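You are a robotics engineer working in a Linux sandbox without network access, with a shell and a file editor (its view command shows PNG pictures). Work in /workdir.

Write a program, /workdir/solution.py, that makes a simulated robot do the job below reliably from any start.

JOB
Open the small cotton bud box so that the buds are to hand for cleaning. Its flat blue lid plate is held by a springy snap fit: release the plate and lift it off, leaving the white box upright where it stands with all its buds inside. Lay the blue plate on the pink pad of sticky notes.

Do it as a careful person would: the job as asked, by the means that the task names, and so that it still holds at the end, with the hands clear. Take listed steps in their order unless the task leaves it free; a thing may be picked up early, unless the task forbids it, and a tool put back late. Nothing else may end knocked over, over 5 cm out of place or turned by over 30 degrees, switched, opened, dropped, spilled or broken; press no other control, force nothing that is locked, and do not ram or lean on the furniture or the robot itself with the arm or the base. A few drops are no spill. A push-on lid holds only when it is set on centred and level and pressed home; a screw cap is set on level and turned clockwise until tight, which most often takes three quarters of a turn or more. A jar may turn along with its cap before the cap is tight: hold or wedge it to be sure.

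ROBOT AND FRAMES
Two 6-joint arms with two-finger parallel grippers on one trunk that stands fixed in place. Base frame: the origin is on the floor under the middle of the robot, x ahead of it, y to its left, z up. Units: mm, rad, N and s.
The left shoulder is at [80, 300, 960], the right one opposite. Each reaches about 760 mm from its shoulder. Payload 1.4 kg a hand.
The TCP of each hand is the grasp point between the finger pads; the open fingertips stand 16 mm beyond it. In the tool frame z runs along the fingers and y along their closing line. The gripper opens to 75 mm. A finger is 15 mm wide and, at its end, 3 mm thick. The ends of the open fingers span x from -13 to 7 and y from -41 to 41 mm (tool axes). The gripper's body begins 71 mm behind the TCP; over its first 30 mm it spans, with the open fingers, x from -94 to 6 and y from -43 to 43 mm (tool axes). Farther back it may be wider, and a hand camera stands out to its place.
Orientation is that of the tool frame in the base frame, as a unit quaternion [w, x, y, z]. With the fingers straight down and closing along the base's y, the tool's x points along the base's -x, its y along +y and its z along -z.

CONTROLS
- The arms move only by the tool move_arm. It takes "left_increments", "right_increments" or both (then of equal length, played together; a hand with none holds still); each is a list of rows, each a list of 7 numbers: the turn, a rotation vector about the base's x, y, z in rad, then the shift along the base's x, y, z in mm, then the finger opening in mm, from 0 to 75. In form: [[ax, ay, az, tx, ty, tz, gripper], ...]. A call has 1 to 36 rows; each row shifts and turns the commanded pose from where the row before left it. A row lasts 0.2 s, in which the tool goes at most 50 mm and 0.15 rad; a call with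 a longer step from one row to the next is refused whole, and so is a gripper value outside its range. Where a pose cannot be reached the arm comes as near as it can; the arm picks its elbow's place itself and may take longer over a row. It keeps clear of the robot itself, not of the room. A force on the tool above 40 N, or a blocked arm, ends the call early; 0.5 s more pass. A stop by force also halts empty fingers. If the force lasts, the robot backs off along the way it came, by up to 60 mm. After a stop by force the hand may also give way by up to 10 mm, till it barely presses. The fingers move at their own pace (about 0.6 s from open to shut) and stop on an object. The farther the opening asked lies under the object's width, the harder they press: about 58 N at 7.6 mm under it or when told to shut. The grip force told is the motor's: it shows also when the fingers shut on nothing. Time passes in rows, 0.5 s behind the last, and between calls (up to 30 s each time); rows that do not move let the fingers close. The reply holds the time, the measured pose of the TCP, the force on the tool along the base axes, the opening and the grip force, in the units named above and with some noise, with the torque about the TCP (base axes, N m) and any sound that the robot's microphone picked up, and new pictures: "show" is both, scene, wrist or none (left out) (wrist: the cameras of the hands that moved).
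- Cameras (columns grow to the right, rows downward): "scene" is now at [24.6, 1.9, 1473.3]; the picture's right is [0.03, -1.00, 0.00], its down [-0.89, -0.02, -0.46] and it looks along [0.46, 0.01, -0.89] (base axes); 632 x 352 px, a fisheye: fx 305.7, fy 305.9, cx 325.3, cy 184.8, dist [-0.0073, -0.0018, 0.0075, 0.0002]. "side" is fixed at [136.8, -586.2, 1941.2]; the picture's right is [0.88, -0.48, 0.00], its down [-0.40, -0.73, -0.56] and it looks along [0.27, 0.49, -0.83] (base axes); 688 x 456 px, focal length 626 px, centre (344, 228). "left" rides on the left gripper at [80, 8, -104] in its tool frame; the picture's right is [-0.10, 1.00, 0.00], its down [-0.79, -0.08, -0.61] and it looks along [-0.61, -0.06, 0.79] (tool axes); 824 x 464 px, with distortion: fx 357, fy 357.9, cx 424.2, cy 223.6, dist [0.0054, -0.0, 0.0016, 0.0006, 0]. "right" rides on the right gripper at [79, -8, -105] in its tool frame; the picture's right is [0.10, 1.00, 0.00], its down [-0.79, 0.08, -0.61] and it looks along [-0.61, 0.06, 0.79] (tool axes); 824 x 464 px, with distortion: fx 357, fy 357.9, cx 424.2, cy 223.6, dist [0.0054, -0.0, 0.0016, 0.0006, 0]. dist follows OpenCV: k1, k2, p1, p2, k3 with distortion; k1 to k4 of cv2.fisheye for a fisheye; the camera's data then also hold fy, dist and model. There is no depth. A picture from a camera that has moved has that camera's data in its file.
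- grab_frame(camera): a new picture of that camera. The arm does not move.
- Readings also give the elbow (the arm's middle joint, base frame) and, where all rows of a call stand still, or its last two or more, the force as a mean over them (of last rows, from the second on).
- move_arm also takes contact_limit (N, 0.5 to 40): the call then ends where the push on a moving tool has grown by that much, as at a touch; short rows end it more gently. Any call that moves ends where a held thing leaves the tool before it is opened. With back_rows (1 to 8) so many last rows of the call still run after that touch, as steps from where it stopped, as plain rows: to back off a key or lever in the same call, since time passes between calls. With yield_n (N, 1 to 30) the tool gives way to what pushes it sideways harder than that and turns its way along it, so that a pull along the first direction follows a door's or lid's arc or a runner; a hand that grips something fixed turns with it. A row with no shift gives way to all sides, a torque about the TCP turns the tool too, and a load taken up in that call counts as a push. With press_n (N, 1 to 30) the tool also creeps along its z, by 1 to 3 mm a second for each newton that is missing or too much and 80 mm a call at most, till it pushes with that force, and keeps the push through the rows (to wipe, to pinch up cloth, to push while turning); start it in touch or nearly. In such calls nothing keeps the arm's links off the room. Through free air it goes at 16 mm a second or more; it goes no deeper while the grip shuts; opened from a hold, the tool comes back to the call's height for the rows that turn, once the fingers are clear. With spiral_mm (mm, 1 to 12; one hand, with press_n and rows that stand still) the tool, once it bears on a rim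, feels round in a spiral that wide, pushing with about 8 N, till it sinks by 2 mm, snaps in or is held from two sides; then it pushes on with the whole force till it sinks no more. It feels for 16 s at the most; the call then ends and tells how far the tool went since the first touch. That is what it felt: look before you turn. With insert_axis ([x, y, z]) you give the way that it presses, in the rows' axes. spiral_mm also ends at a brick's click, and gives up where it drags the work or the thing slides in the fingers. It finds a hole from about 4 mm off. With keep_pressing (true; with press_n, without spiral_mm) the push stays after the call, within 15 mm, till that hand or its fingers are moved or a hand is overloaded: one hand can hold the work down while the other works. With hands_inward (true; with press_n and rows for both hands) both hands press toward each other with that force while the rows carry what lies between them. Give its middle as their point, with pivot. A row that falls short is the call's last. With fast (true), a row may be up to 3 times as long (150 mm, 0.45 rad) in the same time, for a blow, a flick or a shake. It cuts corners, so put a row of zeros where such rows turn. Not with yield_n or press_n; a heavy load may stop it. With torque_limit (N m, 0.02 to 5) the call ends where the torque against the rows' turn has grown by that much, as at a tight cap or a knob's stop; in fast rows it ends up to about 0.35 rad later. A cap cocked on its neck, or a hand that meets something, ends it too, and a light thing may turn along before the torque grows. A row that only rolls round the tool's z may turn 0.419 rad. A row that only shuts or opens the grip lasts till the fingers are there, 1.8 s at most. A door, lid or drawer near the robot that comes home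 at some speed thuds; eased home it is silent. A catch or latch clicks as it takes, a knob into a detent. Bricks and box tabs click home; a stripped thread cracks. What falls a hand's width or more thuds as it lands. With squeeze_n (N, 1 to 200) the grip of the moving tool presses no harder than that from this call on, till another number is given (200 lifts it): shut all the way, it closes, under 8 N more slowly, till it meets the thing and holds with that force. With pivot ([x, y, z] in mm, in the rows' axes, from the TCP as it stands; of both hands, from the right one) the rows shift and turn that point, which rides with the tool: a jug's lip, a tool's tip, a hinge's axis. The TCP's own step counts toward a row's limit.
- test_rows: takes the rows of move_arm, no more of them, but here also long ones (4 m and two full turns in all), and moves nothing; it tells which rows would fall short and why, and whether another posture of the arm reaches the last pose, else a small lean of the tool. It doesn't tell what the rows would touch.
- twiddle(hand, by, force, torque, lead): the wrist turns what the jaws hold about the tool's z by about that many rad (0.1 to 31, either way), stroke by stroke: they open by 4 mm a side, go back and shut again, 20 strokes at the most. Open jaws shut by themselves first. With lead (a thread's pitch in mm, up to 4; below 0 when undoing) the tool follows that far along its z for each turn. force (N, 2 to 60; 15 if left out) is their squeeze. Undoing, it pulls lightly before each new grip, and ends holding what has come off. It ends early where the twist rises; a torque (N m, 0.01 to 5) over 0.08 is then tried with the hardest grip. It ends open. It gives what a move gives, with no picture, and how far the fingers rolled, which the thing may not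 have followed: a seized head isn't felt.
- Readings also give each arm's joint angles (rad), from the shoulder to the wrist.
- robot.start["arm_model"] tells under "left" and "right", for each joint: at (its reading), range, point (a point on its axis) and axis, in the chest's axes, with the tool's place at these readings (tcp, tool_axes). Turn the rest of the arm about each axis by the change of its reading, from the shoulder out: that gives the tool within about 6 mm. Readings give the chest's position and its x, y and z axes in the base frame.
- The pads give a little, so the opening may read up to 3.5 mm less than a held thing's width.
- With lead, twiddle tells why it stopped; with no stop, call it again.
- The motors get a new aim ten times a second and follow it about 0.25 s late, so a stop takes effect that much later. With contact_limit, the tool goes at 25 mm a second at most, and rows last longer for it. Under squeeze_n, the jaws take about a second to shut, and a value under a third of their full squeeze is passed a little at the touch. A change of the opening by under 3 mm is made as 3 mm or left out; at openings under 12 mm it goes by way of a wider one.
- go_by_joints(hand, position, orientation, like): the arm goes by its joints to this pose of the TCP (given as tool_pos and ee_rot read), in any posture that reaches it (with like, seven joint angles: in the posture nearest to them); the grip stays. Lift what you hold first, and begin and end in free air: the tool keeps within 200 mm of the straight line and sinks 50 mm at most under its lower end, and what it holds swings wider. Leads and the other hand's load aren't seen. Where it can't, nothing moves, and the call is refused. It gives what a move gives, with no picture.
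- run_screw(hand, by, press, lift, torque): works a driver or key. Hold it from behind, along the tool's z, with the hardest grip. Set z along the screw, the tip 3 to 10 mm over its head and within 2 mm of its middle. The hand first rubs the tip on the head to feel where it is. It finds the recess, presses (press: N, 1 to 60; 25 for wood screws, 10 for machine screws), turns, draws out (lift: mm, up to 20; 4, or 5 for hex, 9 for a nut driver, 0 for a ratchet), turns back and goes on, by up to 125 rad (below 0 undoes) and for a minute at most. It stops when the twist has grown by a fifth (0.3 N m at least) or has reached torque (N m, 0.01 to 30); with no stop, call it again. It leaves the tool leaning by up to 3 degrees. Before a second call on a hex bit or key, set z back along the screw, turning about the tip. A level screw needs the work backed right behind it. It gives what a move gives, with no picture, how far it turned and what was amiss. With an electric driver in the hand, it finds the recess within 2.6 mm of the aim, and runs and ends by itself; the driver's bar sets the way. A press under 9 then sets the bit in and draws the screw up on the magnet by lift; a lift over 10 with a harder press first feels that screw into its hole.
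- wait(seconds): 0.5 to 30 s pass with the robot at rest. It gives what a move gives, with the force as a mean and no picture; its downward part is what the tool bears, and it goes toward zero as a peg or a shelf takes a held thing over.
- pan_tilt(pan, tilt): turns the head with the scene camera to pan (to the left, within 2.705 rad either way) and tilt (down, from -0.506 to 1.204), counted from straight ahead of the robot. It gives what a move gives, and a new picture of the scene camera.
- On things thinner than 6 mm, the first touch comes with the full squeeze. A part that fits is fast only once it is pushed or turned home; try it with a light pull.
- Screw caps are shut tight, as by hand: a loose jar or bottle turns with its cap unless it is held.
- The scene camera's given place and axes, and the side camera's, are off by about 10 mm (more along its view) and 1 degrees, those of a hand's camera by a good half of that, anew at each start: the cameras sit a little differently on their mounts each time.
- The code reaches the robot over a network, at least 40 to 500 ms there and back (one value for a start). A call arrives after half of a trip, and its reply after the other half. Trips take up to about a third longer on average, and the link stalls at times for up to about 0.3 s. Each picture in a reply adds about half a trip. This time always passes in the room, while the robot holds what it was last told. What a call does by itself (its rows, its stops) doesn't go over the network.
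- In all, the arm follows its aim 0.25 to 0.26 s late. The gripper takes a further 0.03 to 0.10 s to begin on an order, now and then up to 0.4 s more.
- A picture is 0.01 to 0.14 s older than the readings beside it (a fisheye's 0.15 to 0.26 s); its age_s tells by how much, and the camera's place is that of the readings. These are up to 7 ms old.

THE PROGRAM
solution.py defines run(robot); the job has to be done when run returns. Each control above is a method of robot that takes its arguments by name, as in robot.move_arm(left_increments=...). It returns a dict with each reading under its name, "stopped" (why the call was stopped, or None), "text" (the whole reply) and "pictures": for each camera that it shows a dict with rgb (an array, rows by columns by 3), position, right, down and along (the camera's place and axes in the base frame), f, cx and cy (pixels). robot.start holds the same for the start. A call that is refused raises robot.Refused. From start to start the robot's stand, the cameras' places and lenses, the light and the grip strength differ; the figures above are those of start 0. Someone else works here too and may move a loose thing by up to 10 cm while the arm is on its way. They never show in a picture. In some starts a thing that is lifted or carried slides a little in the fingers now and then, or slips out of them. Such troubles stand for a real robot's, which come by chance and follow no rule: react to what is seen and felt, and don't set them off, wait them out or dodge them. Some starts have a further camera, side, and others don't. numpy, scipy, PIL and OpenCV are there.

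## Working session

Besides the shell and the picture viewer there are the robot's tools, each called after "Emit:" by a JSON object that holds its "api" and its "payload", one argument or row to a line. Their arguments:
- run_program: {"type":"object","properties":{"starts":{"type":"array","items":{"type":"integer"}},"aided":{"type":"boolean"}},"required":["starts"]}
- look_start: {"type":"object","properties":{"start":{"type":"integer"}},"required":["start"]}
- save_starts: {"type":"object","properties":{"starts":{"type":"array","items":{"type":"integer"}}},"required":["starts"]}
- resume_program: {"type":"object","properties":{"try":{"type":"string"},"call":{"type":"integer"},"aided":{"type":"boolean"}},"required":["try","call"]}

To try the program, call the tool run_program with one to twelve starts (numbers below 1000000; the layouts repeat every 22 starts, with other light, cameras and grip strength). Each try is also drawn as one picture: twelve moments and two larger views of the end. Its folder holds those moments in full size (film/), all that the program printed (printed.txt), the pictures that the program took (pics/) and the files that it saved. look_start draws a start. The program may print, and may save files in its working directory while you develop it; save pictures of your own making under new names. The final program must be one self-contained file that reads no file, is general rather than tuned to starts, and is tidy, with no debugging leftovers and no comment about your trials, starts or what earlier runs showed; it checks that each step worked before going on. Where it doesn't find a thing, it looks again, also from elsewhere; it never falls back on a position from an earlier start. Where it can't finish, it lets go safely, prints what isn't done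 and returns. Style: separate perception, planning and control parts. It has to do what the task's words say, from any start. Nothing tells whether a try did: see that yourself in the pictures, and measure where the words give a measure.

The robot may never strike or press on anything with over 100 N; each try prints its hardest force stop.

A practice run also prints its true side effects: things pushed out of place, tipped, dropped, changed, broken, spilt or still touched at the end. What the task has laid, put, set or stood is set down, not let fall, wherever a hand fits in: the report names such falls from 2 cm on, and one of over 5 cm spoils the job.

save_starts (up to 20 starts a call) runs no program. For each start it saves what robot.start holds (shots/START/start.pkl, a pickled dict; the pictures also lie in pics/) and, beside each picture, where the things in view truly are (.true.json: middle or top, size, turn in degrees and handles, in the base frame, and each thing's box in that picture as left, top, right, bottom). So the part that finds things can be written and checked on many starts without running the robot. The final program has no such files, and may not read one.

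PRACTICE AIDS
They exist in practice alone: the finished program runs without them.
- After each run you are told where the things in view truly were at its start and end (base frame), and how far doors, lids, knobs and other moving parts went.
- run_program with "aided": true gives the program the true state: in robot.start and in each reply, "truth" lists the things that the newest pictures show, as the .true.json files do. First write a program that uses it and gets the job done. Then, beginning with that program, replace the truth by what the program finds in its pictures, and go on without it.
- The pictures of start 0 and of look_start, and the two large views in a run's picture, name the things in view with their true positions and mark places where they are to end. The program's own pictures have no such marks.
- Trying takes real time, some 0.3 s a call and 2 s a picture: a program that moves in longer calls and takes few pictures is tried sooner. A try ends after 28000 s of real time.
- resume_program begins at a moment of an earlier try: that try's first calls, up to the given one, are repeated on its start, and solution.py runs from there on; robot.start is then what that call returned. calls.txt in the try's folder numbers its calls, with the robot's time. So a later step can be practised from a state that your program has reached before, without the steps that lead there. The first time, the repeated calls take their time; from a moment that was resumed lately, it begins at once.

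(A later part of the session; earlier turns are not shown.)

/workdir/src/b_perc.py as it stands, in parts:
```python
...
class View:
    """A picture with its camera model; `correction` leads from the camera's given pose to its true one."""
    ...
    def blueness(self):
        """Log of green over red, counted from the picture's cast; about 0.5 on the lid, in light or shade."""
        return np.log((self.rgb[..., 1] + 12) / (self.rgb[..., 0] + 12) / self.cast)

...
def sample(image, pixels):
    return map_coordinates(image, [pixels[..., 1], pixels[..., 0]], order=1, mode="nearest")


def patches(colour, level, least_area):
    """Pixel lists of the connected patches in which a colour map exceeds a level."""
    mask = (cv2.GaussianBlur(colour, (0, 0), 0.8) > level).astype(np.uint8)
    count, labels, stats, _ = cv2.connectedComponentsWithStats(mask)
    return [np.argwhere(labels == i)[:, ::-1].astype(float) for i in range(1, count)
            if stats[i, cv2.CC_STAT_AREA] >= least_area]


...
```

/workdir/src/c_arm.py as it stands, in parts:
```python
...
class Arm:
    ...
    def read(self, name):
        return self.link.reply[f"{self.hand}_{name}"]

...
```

```bash
cd /workdir; cat src/e_job.py src/z_dev.py; cat lg.sh; cat t8.py t11.py
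```

```text
# --------------------------------------------------------------------- job

class Job:
    ATTEMPTS = 6
    NARROWEST = 58.0  # the opening asked for in each grip

    def __init__(self, robot):
        self.link = Link(robot)
        self.arms = {hand: Arm(self.link, hand) for hand in ("left", "right")}
        self.holder = self.prier = None
        self.pad = None

    def latched(self):
        """The snap fit pops as it lets go, and snaps as it takes again."""
        heard = [sound for sound in self.link.sounds if sound in ("pop", "snap")]
        return heard[-1:] != ["pop"]

    def holding(self):
        return LID.size[1] - 4 < self.holder.read("grip_width") < LID.size[1] + 3

    # Looking

    def survey(self, thing):
        for pan, tilt in HEAD_POSES:
            found = spot(self.link.look_round(pan, tilt), thing)
            if found is not None:
                return found
        return None

    def inspect(self, arm, thing, guess, views, degrees, millimetres):
        """A level thing's pose as this hand sees it, from the first of the views that shows it."""
        for target in views:
            if arm.can_reach(target, 0):
                arm.move(target, learn=True)
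                found = locate(arm.look(), thing, guess, degrees, millimetres)
                if found is not None:
                    return arm.level_by(found)
        raise Setback(f"the {arm.hand} hand's camera does not find the {thing.name}")

    def approach(self, lid, pitch, start, check, end):
        """Brings the holder's open fingers round the lid's near end. Gives the lid's pose as last seen.

        The stroke from `start` to `check` is repeated, with a better aim each time, until the camera shows it
        to be true; only then does it go on to `end`. Coming always the same way, the joints' play does no harm.
        """
        holder, aim = self.holder, np.zeros(3)
        for _ in range(5):
            holder.move(lid @ tip_pose(start + aim, pitch), 10)
            holder.move(lid @ tip_pose(check + aim, pitch), 4)
            aim = aim + check - within(lid, holder.tip())
            seen = self.measure(lid, 12)
            rolled = np.linalg.norm(turn_between(lid, seen)) > np.radians(2.5)
            lid, off = seen, within(seen, holder.tip()) - check
            if abs(off[1]) < 1.0 and np.linalg.norm(off) < 2.5 and not rolled:
                break
        if abs(off[1]) > 2.5:
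            raise Setback("the fingers cannot be centred on the plate")
        holder.slide(lid[:3, :3] @ (np.subtract(end, check) - off * (1, 0, 1)), 2.5)
        return self.measure(lid, 8)

    def measure(self, lid, leeway):
        found = front_edge(self.holder.look(), lid, leeway)
        if found is None:
            raise Setback("the plate's front edge is not where it was")
        return found

    # Getting ready and getting clear

    def raise_arms(self):
        for arm in self.arms.values():
            way_up, rests = rest_poses(arm.side)
            arm.move(way_up, learn=True)
            for rest in rests:
                arm.move(rest, learn=True)
                shift = camera_shift(arm.look(), arm.tool(), arm.read("grip_width"))
                if shift is not None:
                    arm.camera_shift = shift
                    break

    def withdraw(self, arm):
        """Back along the fingers, up, and aside."""
        rest = rest_poses(arm.side)[1][0]
        if distance(arm.reading(), rest) < 40:
            return
        arm.move(nudged(arm.tool(), -40 * arm.tool()[:3, 2] + (0, 0, 8)), 8)
        arm.move(nudged(arm.tool(), (-20, 0, max(990 - arm.tip()[2], 0) / 2)), 15)
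        arm.move(rest)

    # Releasing the plate

    def sight_with_prier(self, lid):
        """The lid as the prier sees it, and the prier's poses for it. Leaves the prier waiting beside the box."""
        prier = self.prier
        prier.grip(0)
        lid = self.inspect(prier, LID, lid, rolled_views(prier, lid, PRY_FAR_VIEWS), (6, 6, 10), 45)
        poser = pry_poses(prier, lid)
        lid = self.inspect(prier, LID, lid, [lid @ poser(*place) for place in PRY_NEAR_VIEWS], (2, 2, 3), 12)
        poser = pry_poses(prier, lid)
        prier.move(lid @ poser(PRY_X, 105, 25), learn=True)
        return lid, poser

    def grip_walls(self, lid):
        """Grips the box at its near end by the walls alone. Gives the lid's pose before and after."""
        holder = self.holder
        holder.move(lid @ tip_pose((LID_FRONT - 26, 0, 2), 10), 12, learn=True)
        before = lid = self.measure(lid, 20)
        x = WALL_GRIP_X
        for _ in range(5):
            lid = self.approach(lid, 9, *wall_stroke(x))
            x = within(lid, holder.tip())[0]
            width = holder.grip(self.NARROWEST, 12, rows=4)
            if BOX_WIDTH - 1.4 < width < BOX_WIDTH + 0.3 and holder.grip(self.NARROWEST - 3, rows=3) > BOX_WIDTH - 2.2:
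                return before, lid
            x += -2.0 if width > BOX_WIDTH else 1.5
            holder.grip(OPEN)
            lid = self.measure(lid, 12)
        raise Setback("the fingers get no hold on the box's walls")

    def brace(self, lid, held, at_wall, preload):
        """The holder leans the box on its support, most of all on the pried side; the hands press against each other."""
        inward, ahead = -self.prier.side * lid[:3, 1], -self.prier.side * lid[:3, 0]
        self.prier.bear(at_wall, preload / 2 * inward)
        self.holder.bear(nudged(held, spin=np.radians(1) * ahead), (0, 0, -4) - preload * inward, 0.16 * ahead)
        self.prier.bear(at_wall, preload * inward)

    def ease(self, lid):
        inward = -self.prier.side * lid[:3, 1]
        self.prier.bear(self.prier.tool(), PRELOAD / 2 * inward)
        self.holder.bear(self.holder.tool())
        self.prier.bear(self.prier.tool())

    def pry(self, lid, poser):
        """Opens the prier's fingers under the brim until the plate pops and stands propped up."""
        prier, held = self.prier, self.holder.tool()
        prier.move(lid @ poser(PRY_X, 70, 8), 15, learn=True)
        for preload in (PRELOAD, PRELOAD + 1, PRELOAD + 2):
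            prier.move(lid @ poser(PRY_X, LID_SIDE + 10, PRY_Z), 5)
            at_wall = lid @ poser(PRY_X, LID_SIDE - 1, PRY_Z)
            prier.move(at_wall, 3)
            self.brace(lid, held, at_wall, preload)
            for opening in (5, 9, 13, 17, 21):
                prier.grip(opening)
                if not self.latched():
                    prier.grip(opening + 4)
                    prier.grip(opening + 8)
                    self.ease(lid)
                    return
            self.ease(lid)
            prier.move(lid @ poser(PRY_X, LID_SIDE + 18, PRY_Z + 8), 4)
            prier.grip(0)
        raise Setback("the snap fit does not let go")

    def release(self, lid):
        """Frees the plate and lets go of the box. Gives the pose of the plate, which rests on the prier."""
        prier_lid, poser = self.sight_with_prier(lid)
        lid = self.inspect(self.holder, LID, prier_lid, far_views(prier_lid), (6, 6, 6), 25)
        lid = self.inspect(self.holder, LID, lid, near_views(lid), (2, 2, 3), 10)
        before, lid = self.grip_walls(lid)
        self.pry(prier_lid @ pose(within(before, lid[:3, 3]) * (1, 1, 0)), poser)
        self.holder.grip(OPEN)
        self.holder.move(nudged(self.holder.tool(), lid[:3, :3] @ (-18, 0, 4)), 4)
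        return lid

    # Moving the plate

    def take_from_box(self, lid):
        """Takes the loose plate by its edges and lifts it, making sure that the box stays behind."""
        holder = self.holder
        holder.move(lid @ tip_pose((LID_FRONT - 20, 0, 26), LEVEL_PITCH), 10, learn=True)
        lid = self.approach(self.measure(lid, 25), LEVEL_PITCH, *PLATE_STROKE)
        holder.grip(self.NARROWEST, 14, rows=4)
        if not self.holding():
            raise Setback("the fingers missed the plate")
        gripped = holder.tool()
        holder.move(nudged(gripped, (0, 0, 16)), 3)
        held = holder.tool() @ np.linalg.inv(gripped) @ lid
        if not plug_shows(holder.look(), self.measure(held, 15)):
            holder.move(gripped, 3)
            self.link.sounds.append("snap")
            raise Setback("the box came along with the plate")
        holder.move(levelled(lid) @ tip_pose(PLATE_GRIP + (0, 0, 35), LEVEL_PITCH), 6)
        self.withdraw(self.prier)
        holder.move(levelled(lid) @ tip_pose((-170, 0, 25), LEVEL_PITCH + 8), 15)

    def lay(self, grip_pitch):
        """Lowers the plate onto the pad; in the light grip it tips level about its far end as that lands."""
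        holder = self.holder
        self.pad = pad = self.inspect(holder, PAD, self.pad, desk_views(self.pad), (5, 5, 10), 45)
        self.pad = pad = self.inspect(holder, PAD, pad, desk_views(pad), (2, 2, 3), 10)
        if not self.holding():
            raise Setback("the plate slipped out of the fingers")
        pitch = max(grip_pitch, STEEP_PITCH)
        arc = landing_arc(pitch - grip_pitch)
        holder.move(pad @ tip_pose(arc[0] + (0, 0, 30), pitch), 12, learn=True)
        holder.move(pad @ tip_pose(arc[0] + (0, 0, 10), pitch), 5)
        for place in arc:
            holder.slide(apply(pad, place) - holder.tip(), 4)
        holder.grip(OPEN, rows=2)
        holder.move(nudged(holder.tool(), pad[:3, :3] @ (-20, 0, 22)), 5)

    def check(self):
        lid = self.inspect(self.holder, LID, self.pad @ pose((0, 0, LID_HEIGHT)), desk_views(self.pad), (3, 3, 6), 15)
        if np.abs(within(self.pad, lid[:3, 3]) - (0, 0, LID_HEIGHT)).max() > 16:
            raise Setback("the plate does not lie on the pad")

    def attempt(self):
        lid, self.pad = self.survey(LID), self.survey(PAD)
        if lid is None or self.pad is None:
            raise Setback("not seen")
        holder = choose_holder(lid)
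        self.holder, self.prier = self.arms[holder], self.arms["right" if holder == "left" else "left"]
        self.holder.grip(OPEN)
        lid = self.release(lid)
        self.take_from_box(lid)
        self.lay(LEVEL_PITCH)
        self.check()
        self.withdraw(self.holder)


def run(robot):
    job = Job(robot)
    job.raise_arms()
    try:
        job.attempt()
    except Setback as setback:
        print(setback)


# ======== development only
import pickle, functools
np.set_printoptions(precision=1,suppress=True,linewidth=170)
DEV=dict(n=0,level=VERBOSE)
def ypr(T):
    y,p,r=Rotation.from_matrix(T[:3,:3]@LEVEL_TOOL.T).as_euler('ZYX',degrees=True); return np.array([p,y,r])
def rot(T): return np.degrees(turn_between(np.eye(4),T))
def log(*a):
    with open('log.txt','a') as f: print(*a,file=f)
def truth(link):
    if not DEV.get('aided'): return ''
    r=link.robot.grab_frame(camera='side' if DEV['side'] else 'scene'); DEV['n']+=1
    tr=r.get('truth') or []
    if isinstance(tr,dict): tr=tr.get('things',[])
    nm={'cotton bud box':'box','cotton bud box lid':'lid','beige toner tub':'tub','sticky notes':'pad'}
    return ' | '.join(f"{nm[t['name']]} {[int(c) for c in t['centre']]} y{t.get('yaw'):.0f} t{t.get('tilt')}" for t in sorted(tr,key=lambda t:t['name']) if t['name'] in nm)
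def wrap(owner,name,after):
    f=getattr(owner,name) if owner is not None else globals()[name]
    def g(*a,**k):
        try: r=f(*a,**k)
        except Setback as e:
            log(f'  !! {name}: {e}'); raise
        after(r,*a,**k); return r
    if owner is None: globals()[name]=g
    else: setattr(owner,name,g)
def _init(r,job,robot):
    DEV.update(job=job,aided='truth' in robot.start,side='side' in robot.start['pictures'])
wrap(Job,'__init__',_init)
def _call(r,link,name,**k):
    DEV['n']+=1
    for l in r['text'].splitlines():
        if l.startswith('heard'): log('   ',l)
wrap(Link,'call',_call)
def stamp(): return f"#{DEV['n']} t{DEV['job'].link.reply['time_s']:.0f}"
def _step(name,tr=True):
    def after(r,job,*a,**k): log(f'== {name} {stamp()}',truth(job.link) if tr and DEV['level'] else '')
    wrap(Job,name,after)
for n in 'raise_arms sight_with_prier grip_walls brace ease pry release take_from_box take_from_desk lay check withdraw find_pad'.split():
    if hasattr(Job,n): _step(n,n not in('raise_arms','sight_with_prier','withdraw'))
def _loc(r,view,thing,guess,*a):
    DEV.setdefault('views',[]).append((DEV['n'],thing.name,guess,view.pose))
    log(f"  locate {thing.name} {stamp()}",None if r is None else f'{r[:3,3]} {rot(r)} moved {within(guess,r[:3,3])}')
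    if r is not None: DEV['frame']=r
    pickle.dump(DEV['views'],open('views.pkl','wb'))
wrap(None,'locate',_loc)
wrap(None,'spot',lambda r,view,thing: log(f"  spot {thing.name}",None if r is None else f'{r[:3,3]} {rot(r)}'))
wrap(None,'camera_shift',lambda r,*a: log('  shift',r))
def _fe(r,view,guess,leeway):
    DEV.setdefault('views',[]).append((DEV['n'],'edge',guess,view.pose)); pickle.dump(DEV['views'],open('views.pkl','wb'))
    A=DEV['job'].holder
    if r is None: log(f'  edge {stamp()} None'); return
    DEV['frame']=r
    log(f"  edge {stamp()} moved {within(guess,r[:3,3])} roll {rot(r)[0]:.1f} tip {within(r,A.tip())} {ypr(np.linalg.inv(r)@A.tool())}")
wrap(None,'front_edge',_fe)
def _plug(r,view,lid):
    li=lambda d: np.median(sample(view.light,view.project(apply(lid,[(LID_FRONT,y,-d) for y in range(-24,25,2)]))))/np.percentile(view.light,70)
    log('  plug',r,' '.join('%.2f'%li(x) for x in (0.7,2,3,4,5,6,8,10,14)))
wrap(None,'plug_shows',_plug)
def _grip(r,arm,opening,*a,**k):
    job=DEV['job']
    log(f"  grip {arm.hand} {opening} -> {r} g{arm.read('grip_force')} {stamp()} tip {arm.tip()}",truth(arm.link) if DEV['level']>1 else '')
wrap(Arm,'grip',_grip)
def _bear(r,arm,*a):
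    log(f"    bear {arm.hand} tip {arm.tip()} cmd {apply(arm.command,FINGERTIP)-arm.tip()} {np.degrees(turn_between(arm.reading(),arm.command))}",truth(arm.link) if DEV['level']>2 else '')
wrap(Arm,'bear',_bear)
wrap(Arm,'slide',lambda r,arm,shift,step: log(f"    slide {shift} -> {arm.tip()}"))
wrap(Arm,'level_by',lambda r,arm,f: log(f"    -> {r[:3,3]} skew {arm.hand} {rot(pose(rotation=arm.skew))}"))
wrap(None,'pry_poses',lambda r,arm,lid: log('  pry angles',ypr(r(0,0,0))))
# lg.sh run_dir [grep pattern]
grep -E "${2:-.}" runs/$1/log.txt | sed -E 's/ \| pad \[5[38]0, [27]0, 805\] y0 t0//; s/tub \[[67][38]0, [27]0, 853\] y0 t0 \| //; s/ +/ /g; s/\[ /[/g'
import sys,json
for f in 'a_geom b_perc c_arm'.split(): exec(open(f'src/{f}.py').read())
def load(p):
    j=json.load(open(p[:-4]+'.json')); j['rgb']=cv2.imread(p)[...,::-1]; return j
if __name__=='__main__':
  ims=[]
  for p in sys.argv[1:]:
    v=View(load(p)); b=v.blueness(); rgb=np.uint8(255*(v.rgb[...,::-1]/255)**0.7)
    row=[x[::-1,::-1][190:360,260:540] for x in (rgb,cv2.cvtColor(np.uint8(np.clip(b*300+60,0,255)),8))]
    ims.append(np.hstack([cv2.resize(x,None,fx=2.5,fy=2.5,interpolation=cv2.INTER_NEAREST) for x in row]))
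  cv2.imwrite('m0.png',np.vstack(ims))
import pickle,glob,json
for f in 'a_geom b_perc'.split(): exec(open(f'src/{f}.py').read())
np.set_printoptions(precision=1,suppress=True,linewidth=170)
def load(p):
    j=json.load(open(p[:-4]+'.json')); j['rgb']=cv2.imread(p)[...,::-1]; return j
def rot(T): return np.degrees(turn_between(np.eye(4),T))
d=pickle.load(open('runs/017_start0/al.pkl','rb')); sh=d['shift']; print(sh)
S=pickle.load(open('runs/018_start0/state.pkl','rb')); LA=S['kw']['LA']; print(LA[:3,3],rot(LA))
for p in sorted(glob.glob('runs/017_start0/pics/*left.png')+glob.glob('runs/02[34]_start0/pics/*left.png')):
    j=load(p); v0=View(j); 
    cam=np.array([[-0.10,1,0],[-0.79,-0.08,-0.61],[-0.61,-0.06,0.79]]).T; R=v0.pose[:3,:3]@np.linalg.inv(cam)
    v=View(j,R@sh); f=front_edge(v,LA,40)
    if f is None: print(p,None); continue
    li=lambda depth: np.median(sample(v.light,v.project(apply(f,[(LID_FRONT,y,-depth) for y in range(-24,25,2)]))))/np.percentile(v.light,70)
    print(p[5:],within(LA,f[:3,3]),rot(f),'cam z %.0f'%within(LA,v.eye)[2],' '.join('%.2f'%li(x) for x in (0.7,2,3,4,5,6,8,10,14)))
for k in (2,3,5,6,8):
    d=pickle.load(open(f'runs/025_start{k}/p1.pkl','rb')); v=View(d['pic'],d['tool'][:3,:3]@d['shift']); y=70 if k in(3,6) else 20
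    P=locate(v,PAD,pose((530,y,810)),(5,5,8),40); f=front_edge(v,pose((680,y,934)),60)
    print(k,None if P is None else (P[:3,3],rot(P)),None if f is None else (f[:3,3],rot(f)))
```

```bash
cd /workdir; for s in 0 1 2; do echo "--- $s"; sh lg.sh 028_start$s 'edge|!!|grip |heard' | head -40; ls runs/028_start$s/pics | tr '\n' ' '; done; cat runs/028_start1/pics/*left.json | head -c 900
```

```text
--- 0
 grip left 75.0 -> 75.0 g0.1 #13 t14 tip [572.4 224.7 1063.4] box [680, 70, 921] y0 t0 | lid [680, 70, 932] y0 t0
 grip right 0 -> 0.0 g42.8 #15 t16 tip [574.8 -225.9 1064.7] box [680, 70, 921] y0 t0 | lid [680, 70, 932] y0 t0
 edge #27 t30 moved [-4.1 0.2 4.7] roll -0.2 tip [-68.2 -0.5 -4.1] [10.2 0.1 0.2]
 edge #30 t34 moved [0.8 -0.3 0.5] roll -0.6 tip [-51.5 0.8 -22.6] [9. -0. 0.5]
 edge #32 t35 moved [-0.5 0.1 0.2] roll -0.4 tip [-41. 0.9 -23.5] [8.9 -0.1 0.1]
 grip left 58.0 -> 67.3 g8.2 #33 t37 tip [639.6 68.8 924.5] tub [681, 70, 853] y0 t0 | box [681, 70, 921] y0 t0 | lid [681, 70, 932] y0 t0
 grip left 75.0 -> 75.0 g0.1 #35 t38 tip [639.6 68.7 924.7] tub [681, 70, 853] y0 t0 | box [681, 70, 921] y0 t0 | lid [681, 70, 932] y0 t0
 edge #37 t38 moved [10.2 2.4 5.5] roll -0.5 tip [-50.9 -1.6 -29. ] [8.8 -0.1 0.2]
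 edge #40 t42 moved [-8.7 -1. -4.7] roll -0.7 tip [-42.1 0.9 -17.3] [9. -0.1 0.2]
 edge #43 t46 moved [-1. 1. -0.5] roll -1.3 tip [-49.4 -0.8 -20.5] [9. -0.1 0.6]
 edge #45 t48 moved [1. -0.2 0.4] roll -1.6 tip [-44.6 -1.2 -23.9] [9. -0. 0.8]
 heard: pop
 grip left 58.0 -> 65.7 g14.2 #46 t50 tip [637.6 68.2 925. ] tub [681, 70, 853] y0 t0 | box [681, 70, 921] y0 t0 | lid [681, 70, 931] y-1 t0
 grip left 55.0 -> 65.3 g55.7 #48 t51 tip [637.6 68.2 925. ] tub [681, 70, 853] y0 t0 | box [681, 70, 921] y0 t0 | lid [681, 70, 931] y-1 t0
 grip right 5 -> 6.0 g0.0 #61 t62 tip [692.1 34.1 920.8] tub [681, 70, 853] y0 t0 | box [682, 72, 921] y0 t0 | lid [682, 72, 937] y-1 t7
 grip right 9 -> 9.9 g0.0 #63 t63 tip [692.2 34.1 920.9] tub [681, 70, 853] y0 t0 | box [682, 72, 921] y0 t0 | lid [682, 72, 937] y-2 t7
 grip right 13 -> 12.9 g0.0 #65 t64 tip [692.2 34.1 920.9] tub [681, 70, 853] y0 t0 | box [682, 72, 921] y0 t0 | lid [682, 72, 937] y-2 t7
 grip left 75.0 -> 75.0 g0.1 #75 t70 tip [637.7 67.4 925.6] tub [681, 70, 853] y0 t0 | box [682, 74, 921] y0 t0 | lid [682, 74, 933] y0 t0
 edge #80 t73 moved [1.6 2.3 0.6] roll -0.2 tip [-67. -1.7 25.1] [15.9 -0.6 -1.6]
 edge #83 t77 moved [-0.7 -0.1 -0.9] roll -0.2 tip [-39.3 -0.7 6.8] [15.6 0.2 -0.1]
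 edge #86 t81 moved [0.1 0.2 -0.3] roll -0.2 tip [-40.8 -0.7 5.8] [15.6 -0.3 -0.4]
 edge #88 t83 moved [-0.1 0.1 0.4] roll -0.3 tip [-31.4 -0.3 -7.6] [15.9 -0.1 -0.2]
 grip left 58.0 -> 67.6 g8.8 #89 t85 tip [653.3 72. 943.2] tub [681, 70, 853] y0 t0 | box [683, 74, 921] y0 t0 | lid [683, 74, 935] y0 t1
 edge #93 t87 moved [1.2 -0.8 1.7] roll -0.6 tip [-30.6 -0.1 -7.1] [15.6 -0.1 0.4]
 grip left 75.0 -> 74.6 g0.0 #110 t114 tip [502. 61. 820.5] box [683, 74, 921] y0 t0 | lid [535, 70, 812] y-1 t0 | pad [530, 71, 805] y0 t0
000_left.json 000_left.png 000_right.json 000_right.png 000_scene.json 000_scene.png 000_side.json 000_side.png 003_left.json 003_left.png 007_right.json 007_right.png 008_scene.json 008_scene.png 010_scene.json 010_scene.png 011_scene.json 011_scene.png 013_scene.json 013_scene.png 015_side.json 015_side.png 017_side.json 017_side.png 020_right.json 020_right.png 022_right.json 022_right.png 026_left.json 026_left.png 028_left.json 028_left.png 030_left.json 030_left.png 034_left.json 034_left.png 036_left.json 036_left.png 039_side.json 039_side.png 041_side.json 041_side.png 042_left.json 042_left.png 045_left.json 045_left.png 049_left.json 049_left.png 051_left.json 051_left.png 054_side.json 054_side.png 056_side.json 056_side.png 057_side.json 057_side.png 063_side.json 063_side.png 065_side.json 065_side.png 068_side.json 068_side.png 069_side.json 069_side.png 071_side.json 071_side.png 073_side.json 073_side.png 075_side.json 075_side.png 077_side.json 077_side.png 080_side.json 080_side.png 082_side.json 082_side.png 083_side.json 083_side.png 084_side.json 084_side.png 086_side.json 086_side.png 088_side.json 088_side.png 091_left.json 091_left.png 094_left.json 094_left.png 098_left.json 098_left.png 100_left.json 100_left.png 103_side.json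 103_side.png 105_left.json 105_left.png 106_left.json 106_left.png 114_side.json 114_side.png 116_left.json 116_left.png 119_left.json 119_left.png 129_side.json 129_side.png 131_side.json 131_side.png 133_left.json 133_left.png 134_side.json 134_side.png --- 1
 grip left 75.0 -> 75.1 g0.2 #13 t15 tip [574.4 225.4 1065. ] box [730, 20, 921] y0 t0 | lid [730, 20, 932] y0 t0
 grip right 0 -> 0.0 g44.6 #15 t16 tip [574.2 -226.1 1061.6] box [730, 20, 921] y0 t0 | lid [730, 20, 932] y0 t0
 edge #27 t30 None
 !! grip_walls: the plate's front edge is not where it was
 !! release: the plate's front edge is not where it was
000_left.json 000_left.png 000_right.json 000_right.png 000_scene.json 000_scene.png 000_side.json 000_side.png 003_left.json 003_left.png 007_right.json 007_right.png 008_scene.json 008_scene.png 010_scene.json 010_scene.png 011_scene.json 011_scene.png 013_scene.json 013_scene.png 015_side.json 015_side.png 017_side.json 017_side.png 020_right.json 020_right.png 022_right.json 022_right.png 026_left.json 026_left.png 028_left.json 028_left.png 030_left.json 030_left.png --- 2
 grip left 75.0 -> 74.9 g0.1 #13 t16 tip [572.4 226.3 1064.3] box [680, 20, 921] y0 t0 | lid [680, 20, 932] y0 t0
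 grip right 0 -> 0.0 g42.0 #15 t17 tip [573.8 -226.4 1063.7] box [680, 20, 921] y0 t0 | lid [680, 20, 932] y0 t0
 edge #27 t32 moved [-7.9 3. 5.5] roll -0.1 tip [-64. -3.2 -2.7] [9.7 -0.1 0.2]
 edge #30 t36 moved [-0.6 -0.2 0.7] roll -0.3 tip [-51. -0.4 -23.7] [9.1 0.2 0. ]
 edge #32 t38 moved [0.5 -0.5 0.3] roll -0.2 tip [-41.8 0.7 -23. ] [8.9 0.3 -0.2]
 grip left 58.0 -> 67.6 g8.6 #33 t40 tip [633.1 15.9 933.4] box [680, 20, 921] y0 t0 | lid [680, 20, 932] y0 t0
 grip left 75.0 -> 74.9 g0.1 #35 t41 tip [633.1 15.9 933.4] box [680, 20, 921] y0 t0 | lid [680, 20, 932] y0 t0
 edge #37 t41 None
 !! grip_walls: the plate's front edge is not where it was
 !! release: the plate's front edge is not where it was
000_left.json 000_left.png 000_right.json 000_right.png 000_scene.json 000_scene.png 000_side.json 000_side.png 003_left.json 003_left.png 007_right.json 007_right.png 008_scene.json 008_scene.png 010_scene.json 010_scene.png 011_scene.json 011_scene.png 013_scene.json 013_scene.png 015_side.json 015_side.png 017_side.json 017_side.png 020_right.json 020_right.png 022_right.json 022_right.png 026_left.json 026_left.png 028_left.json 028_left.png 030_left.json 030_left.png 034_left.json 034_left.png 036_left.json 036_left.png 039_side.json 039_side.png 041_side.json 041_side.png 042_left.json 042_left.png {"position": [316.9, 307.6, 996.1], "right": [0.1006, 0.9949, -0.0075], "down": [0.7944, -0.0758, 0.6027], "along": [0.599, -0.0665, -0.798], "f": 357.0, "cx": 424.2, "cy": 223.6, "fy": 357.9, "dist": [0.0054, -0.0, 0.0016, 0.0006, 0], "model": "radial", "age_s": 0.054}{"position": [442.6, 257.3, 1027.2], "right": [0.2034, 0.9748, 0.0921], "down": [-0.3825, -0.0075, 0.9239], "along": [0.9013, -0.2231, 0.3713], "f": 357.0, "cx": 424.2, "cy": 223.6, "fy": 357.9, "dist": [0.0054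, -0.0, 0.0016, 0.0006, 0], "model": "radial", "age_s": 0.052}{"position": [415.8, 17.6, 1036.0], "right": [0.0508, 0.9957, 0.0773], "down": [0.0831, -0.0814, 0.9932], "along": [0.9952, -0.044, -0.0869], "f": 357.0, "cx": 424.2, "cy": 223.6, "fy": 357.9, "dist": [0.0054, -0.0, 0.0016, 0.0006, 0], "model": "radial", "age_s": 0.04}{"position": [493.6, 26.1, 987.0], "right": [0.0125, 0.9972, 0.0737], "down": [-0.0644, -
```

```bash
cd /workdir; cat > t13.py <<'EOF'
import sys,json,pickle,glob
for f in 'a_geom b_perc'.split(): exec(open(f'src/{f}.py').read())
np.set_printoptions(precision=1,suppress=True,linewidth=170)
def load(p):
    j=json.load(open(p[:-4]+'.json')); j['rgb']=cv2.imread(p)[...,::-1]; return j
def edges(run):
    """pairs of (picture file, guess, camera pose) of a run's front_edge calls"""
    views=[v for v in pickle.load(open(f'runs/{run}/views.pkl','rb')) if v[1]=='edge']
    files=sorted(glob.glob(f'runs/{run}/pics/*left.png'))
    out=[]
    for n,kind,guess,cp in views:
        best=min(files,key=lambda p: np.linalg.norm(np.array(json.load(open(p[:-4]+'.json'))['position'])-cp[:3,3])+1000*(p in [o[0] for o in out])+1000*(bool(out) and p<out[-1][0])+0.001*int(p.split('/')[-1][:3]))
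        out.append((best,guess,cp,n))
    return out
if __name__=='__main__':
  rows=[]
  for p in sys.argv[1:]:
    v=View(load(p)); b=v.blueness()
    pix=max(patches(b,0.25,100),key=lambda q:np.ptp(q[:,0])*(np.ptp(q[:,1])<80))
    x0,x1=int(pix[:,0].min()),int(pix[:,0].max()); yl=int(np.median(pix[pix[:,0]<x0+15,1])); yr=int(np.median(pix[pix[:,0]>x1-15,1]))
    print(p,x0,x1,yl,yr,'cast',v.cast)
    ims=[]
    for x,y in((x0,yl),(x1,yr)):
        c=v.rgb[y-16:y+16,x-22:x+22]; bb=b[y-16:y+16,x-22:x+22]
        ims+= [cv2.resize(np.uint8(255*(c[...,::-1]/255)**0.6),None,fx=8,fy=8,interpolation=0),cv2.resize(cv2.cvtColor(np.uint8(np.clip(bb*300+60,0,255)),8),None,fx=8,fy=8,interpolation=0)]
    rows.append(np.hstack(ims))
  cv2.imwrite('m0.png',np.vstack(rows))
EOF
python t13.py runs/028_start0/pics/036_left.png runs/028_start0/pics/042_left.png runs/028_start2/pics/042_left.png runs/028_start1/pics/030_left.png
```

```text
runs/028_start0/pics/036_left.png 345 506 228 215 cast 0.93846154
runs/028_start0/pics/042_left.png 365 507 226 215 cast 0.9396552
runs/028_start2/pics/042_left.png 336 469 247 238 cast 0.95394737
runs/028_start1/pics/030_left.png 337 391 167 163 cast 0.94736844
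```

View /workdir/m0.png

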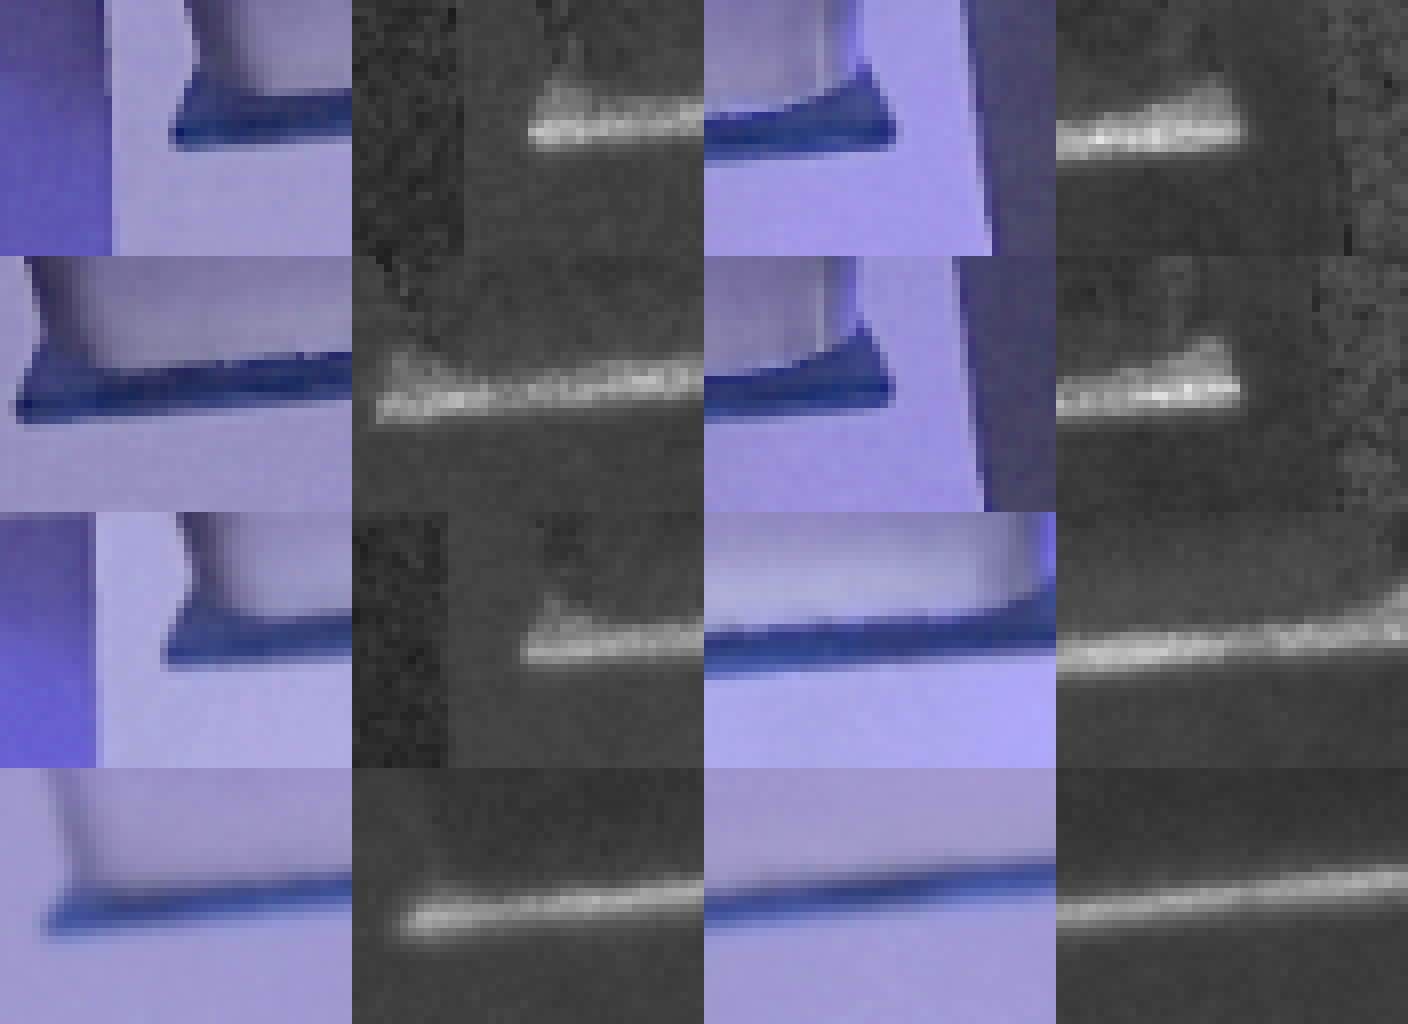

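```bash
cd /workdir; cat > t14.py <<'EOF'
from t13 import *
import matplotlib; matplotlib.use('Agg'); import matplotlib.pyplot as plt
files=sys.argv[1:]
fig,ax=plt.subplots(len(files),3,figsize=(18,2.2*len(files)))
for a,p in zip(ax,files):
    v=View(load(p)); b=cv2.GaussianBlur(v.blueness(),(0,0),sigmaX=2.0,sigmaY=0.3)
    pix=max(patches(b,0.16,100),key=lambda q:np.ptp(q[:,0])*(np.ptp(q[:,1])<80))
    cols=np.unique(pix[:,0]); up=np.array([pix[pix[:,0]==c,1].max() for c in cols]); line=np.polyfit(cols[10:-10],up[10:-10],1)
    al=np.arange(cols[0]-15,cols[-1]+15,0.25)
    for d,c in((-1.5,'-'),(3,':')):
        P=np.stack([al,np.polyval(line,al)+d],-1)
        for k,col in enumerate('rgb'): a[0].plot(al,sample(v.rgb[...,k],P),col+c,lw=0.8)
        a[1].plot(al,sample(v.rgb[...,1]-v.cast*v.rgb[...,0],P),c,lw=0.8); a[2].plot(al,sample(v.blueness(),P),c,lw=0.8)
    a[0].set_title(p,fontsize=8)
plt.tight_layout(); plt.savefig('m0.png',dpi=75)
EOF
python t14.py runs/028_start0/pics/{030,042,091,100,105}_left.png runs/028_start2/pics/042_left.png runs/028_start1/pics/030_left.png
```

```text
Traceback (most recent call last):
  File "/workdir/t14.py", line 2, in <module>
    import matplotlib; matplotlib.use('Agg'); import matplotlib.pyplot as plt
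    ^^^^^^^^^^^^^^^^^
ModuleNotFoundError: No module named 'matplotlib'
```

View /workdir/m0.png

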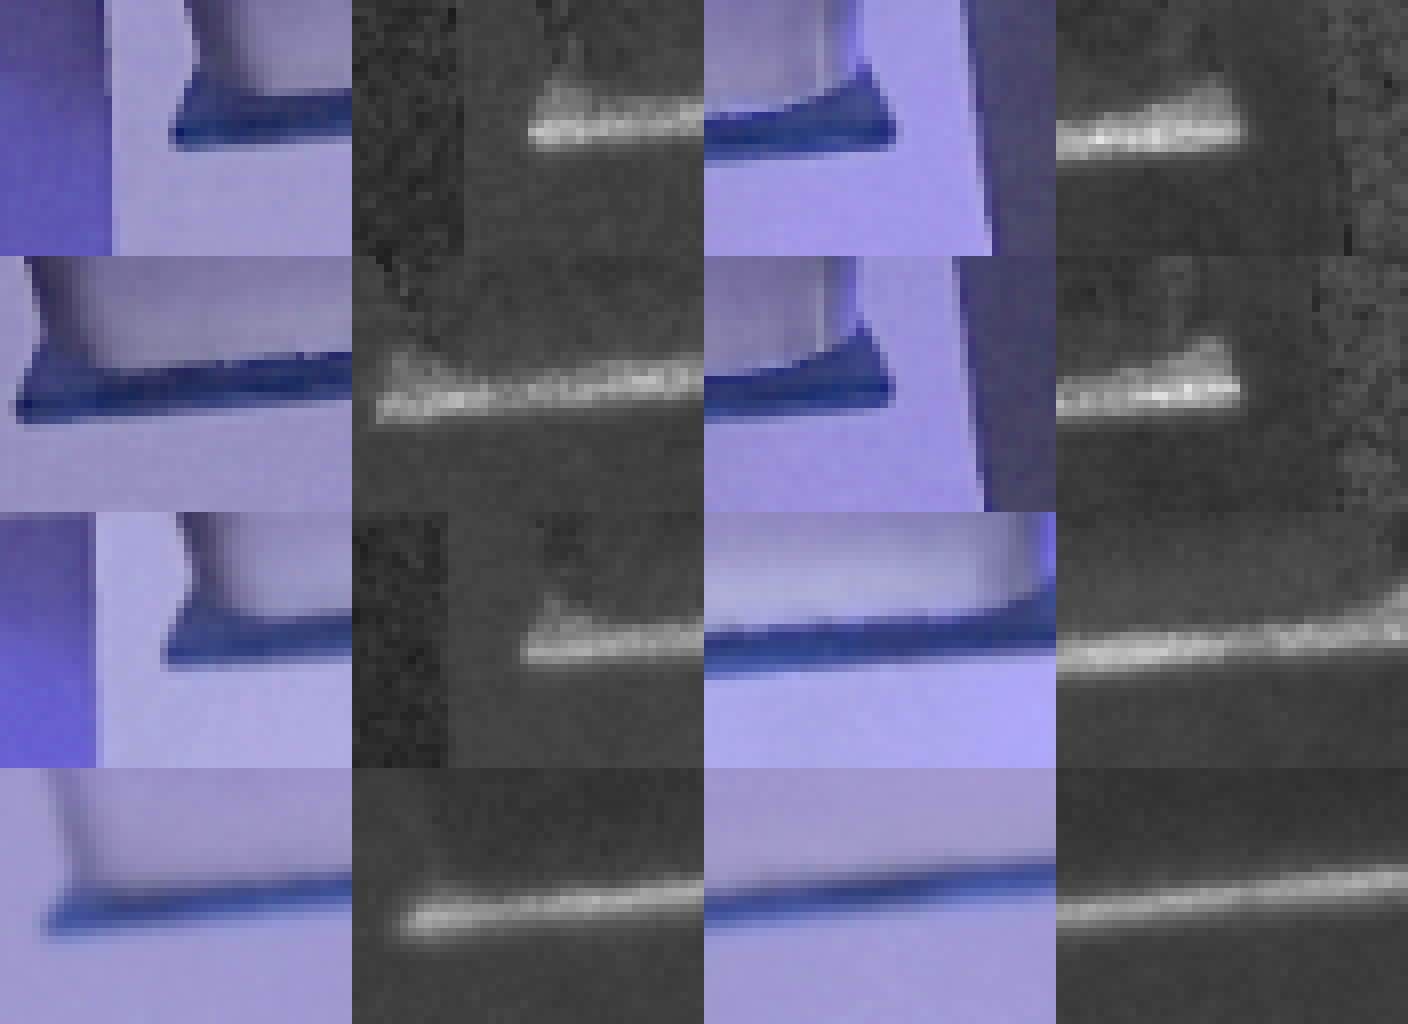

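```bash
cd /workdir; cat > t14.py <<'EOF'
from t13 import *
def plot(curves,lo,hi,W=460,H=120,title=''):
    im=np.full((H,W,3),255,np.uint8); y0=int(H-(0-lo)/(hi-lo)*H); cv2.line(im,(0,y0),(W,y0),(190,190,190))
    for y,c in curves:
        P=np.column_stack([np.linspace(0,W-1,len(y)),H-(y-lo)/(hi-lo)*H]); cv2.polylines(im,[np.int32(P*16)],False,c,1,cv2.LINE_AA,4)
    cv2.putText(im,title,(100,12),0,0.4,(0,0,0)); cv2.rectangle(im,(0,0),(W-1,H-1),(0,0,0)); return im
rows=[]
for p in sys.argv[1:]:
    v=View(load(p)); b=cv2.GaussianBlur(v.blueness(),(0,0),sigmaX=2.0,sigmaY=0.3)
    pix=max(patches(b,0.16,100),key=lambda q:np.ptp(q[:,0])*(np.ptp(q[:,1])<110))
    cols=np.unique(pix[:,0]); up=np.array([pix[pix[:,0]==c,1].max() for c in cols]); line=np.polyfit(cols[10:-10],up[10:-10],1)
    al=np.arange(cols[0]-15,cols[-1]+15,0.25)
    P,Q=[np.stack([al,np.polyval(line,al)+d],-1) for d in(-1.8,3)]
    t=v.rgb[...,1]-v.cast*v.rgb[...,0]
    rows.append(np.hstack([plot([(sample(v.rgb[...,k],P),c) for k,c in enumerate([(0,0,255),(0,160,0),(255,0,0)])]+[(sample(v.rgb[...,0],Q),(150,150,255))],0,230,title=p[5:]),
      plot([(sample(t,P),(0,0,0)),(sample(t,Q),(160,160,160))],-10,40),plot([(sample(v.blueness(),P),(0,0,0)),(sample(v.blueness(),Q),(160,160,160))],-0.2,0.8)]))
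cv2.imwrite('m0.png',np.vstack(rows))
EOF
python t14.py runs/028_start0/pics/{030,042,091,100,105}_left.png runs/028_start2/pics/042_left.png runs/028_start1/pics/030_left.png
```

```text
(no output)
```

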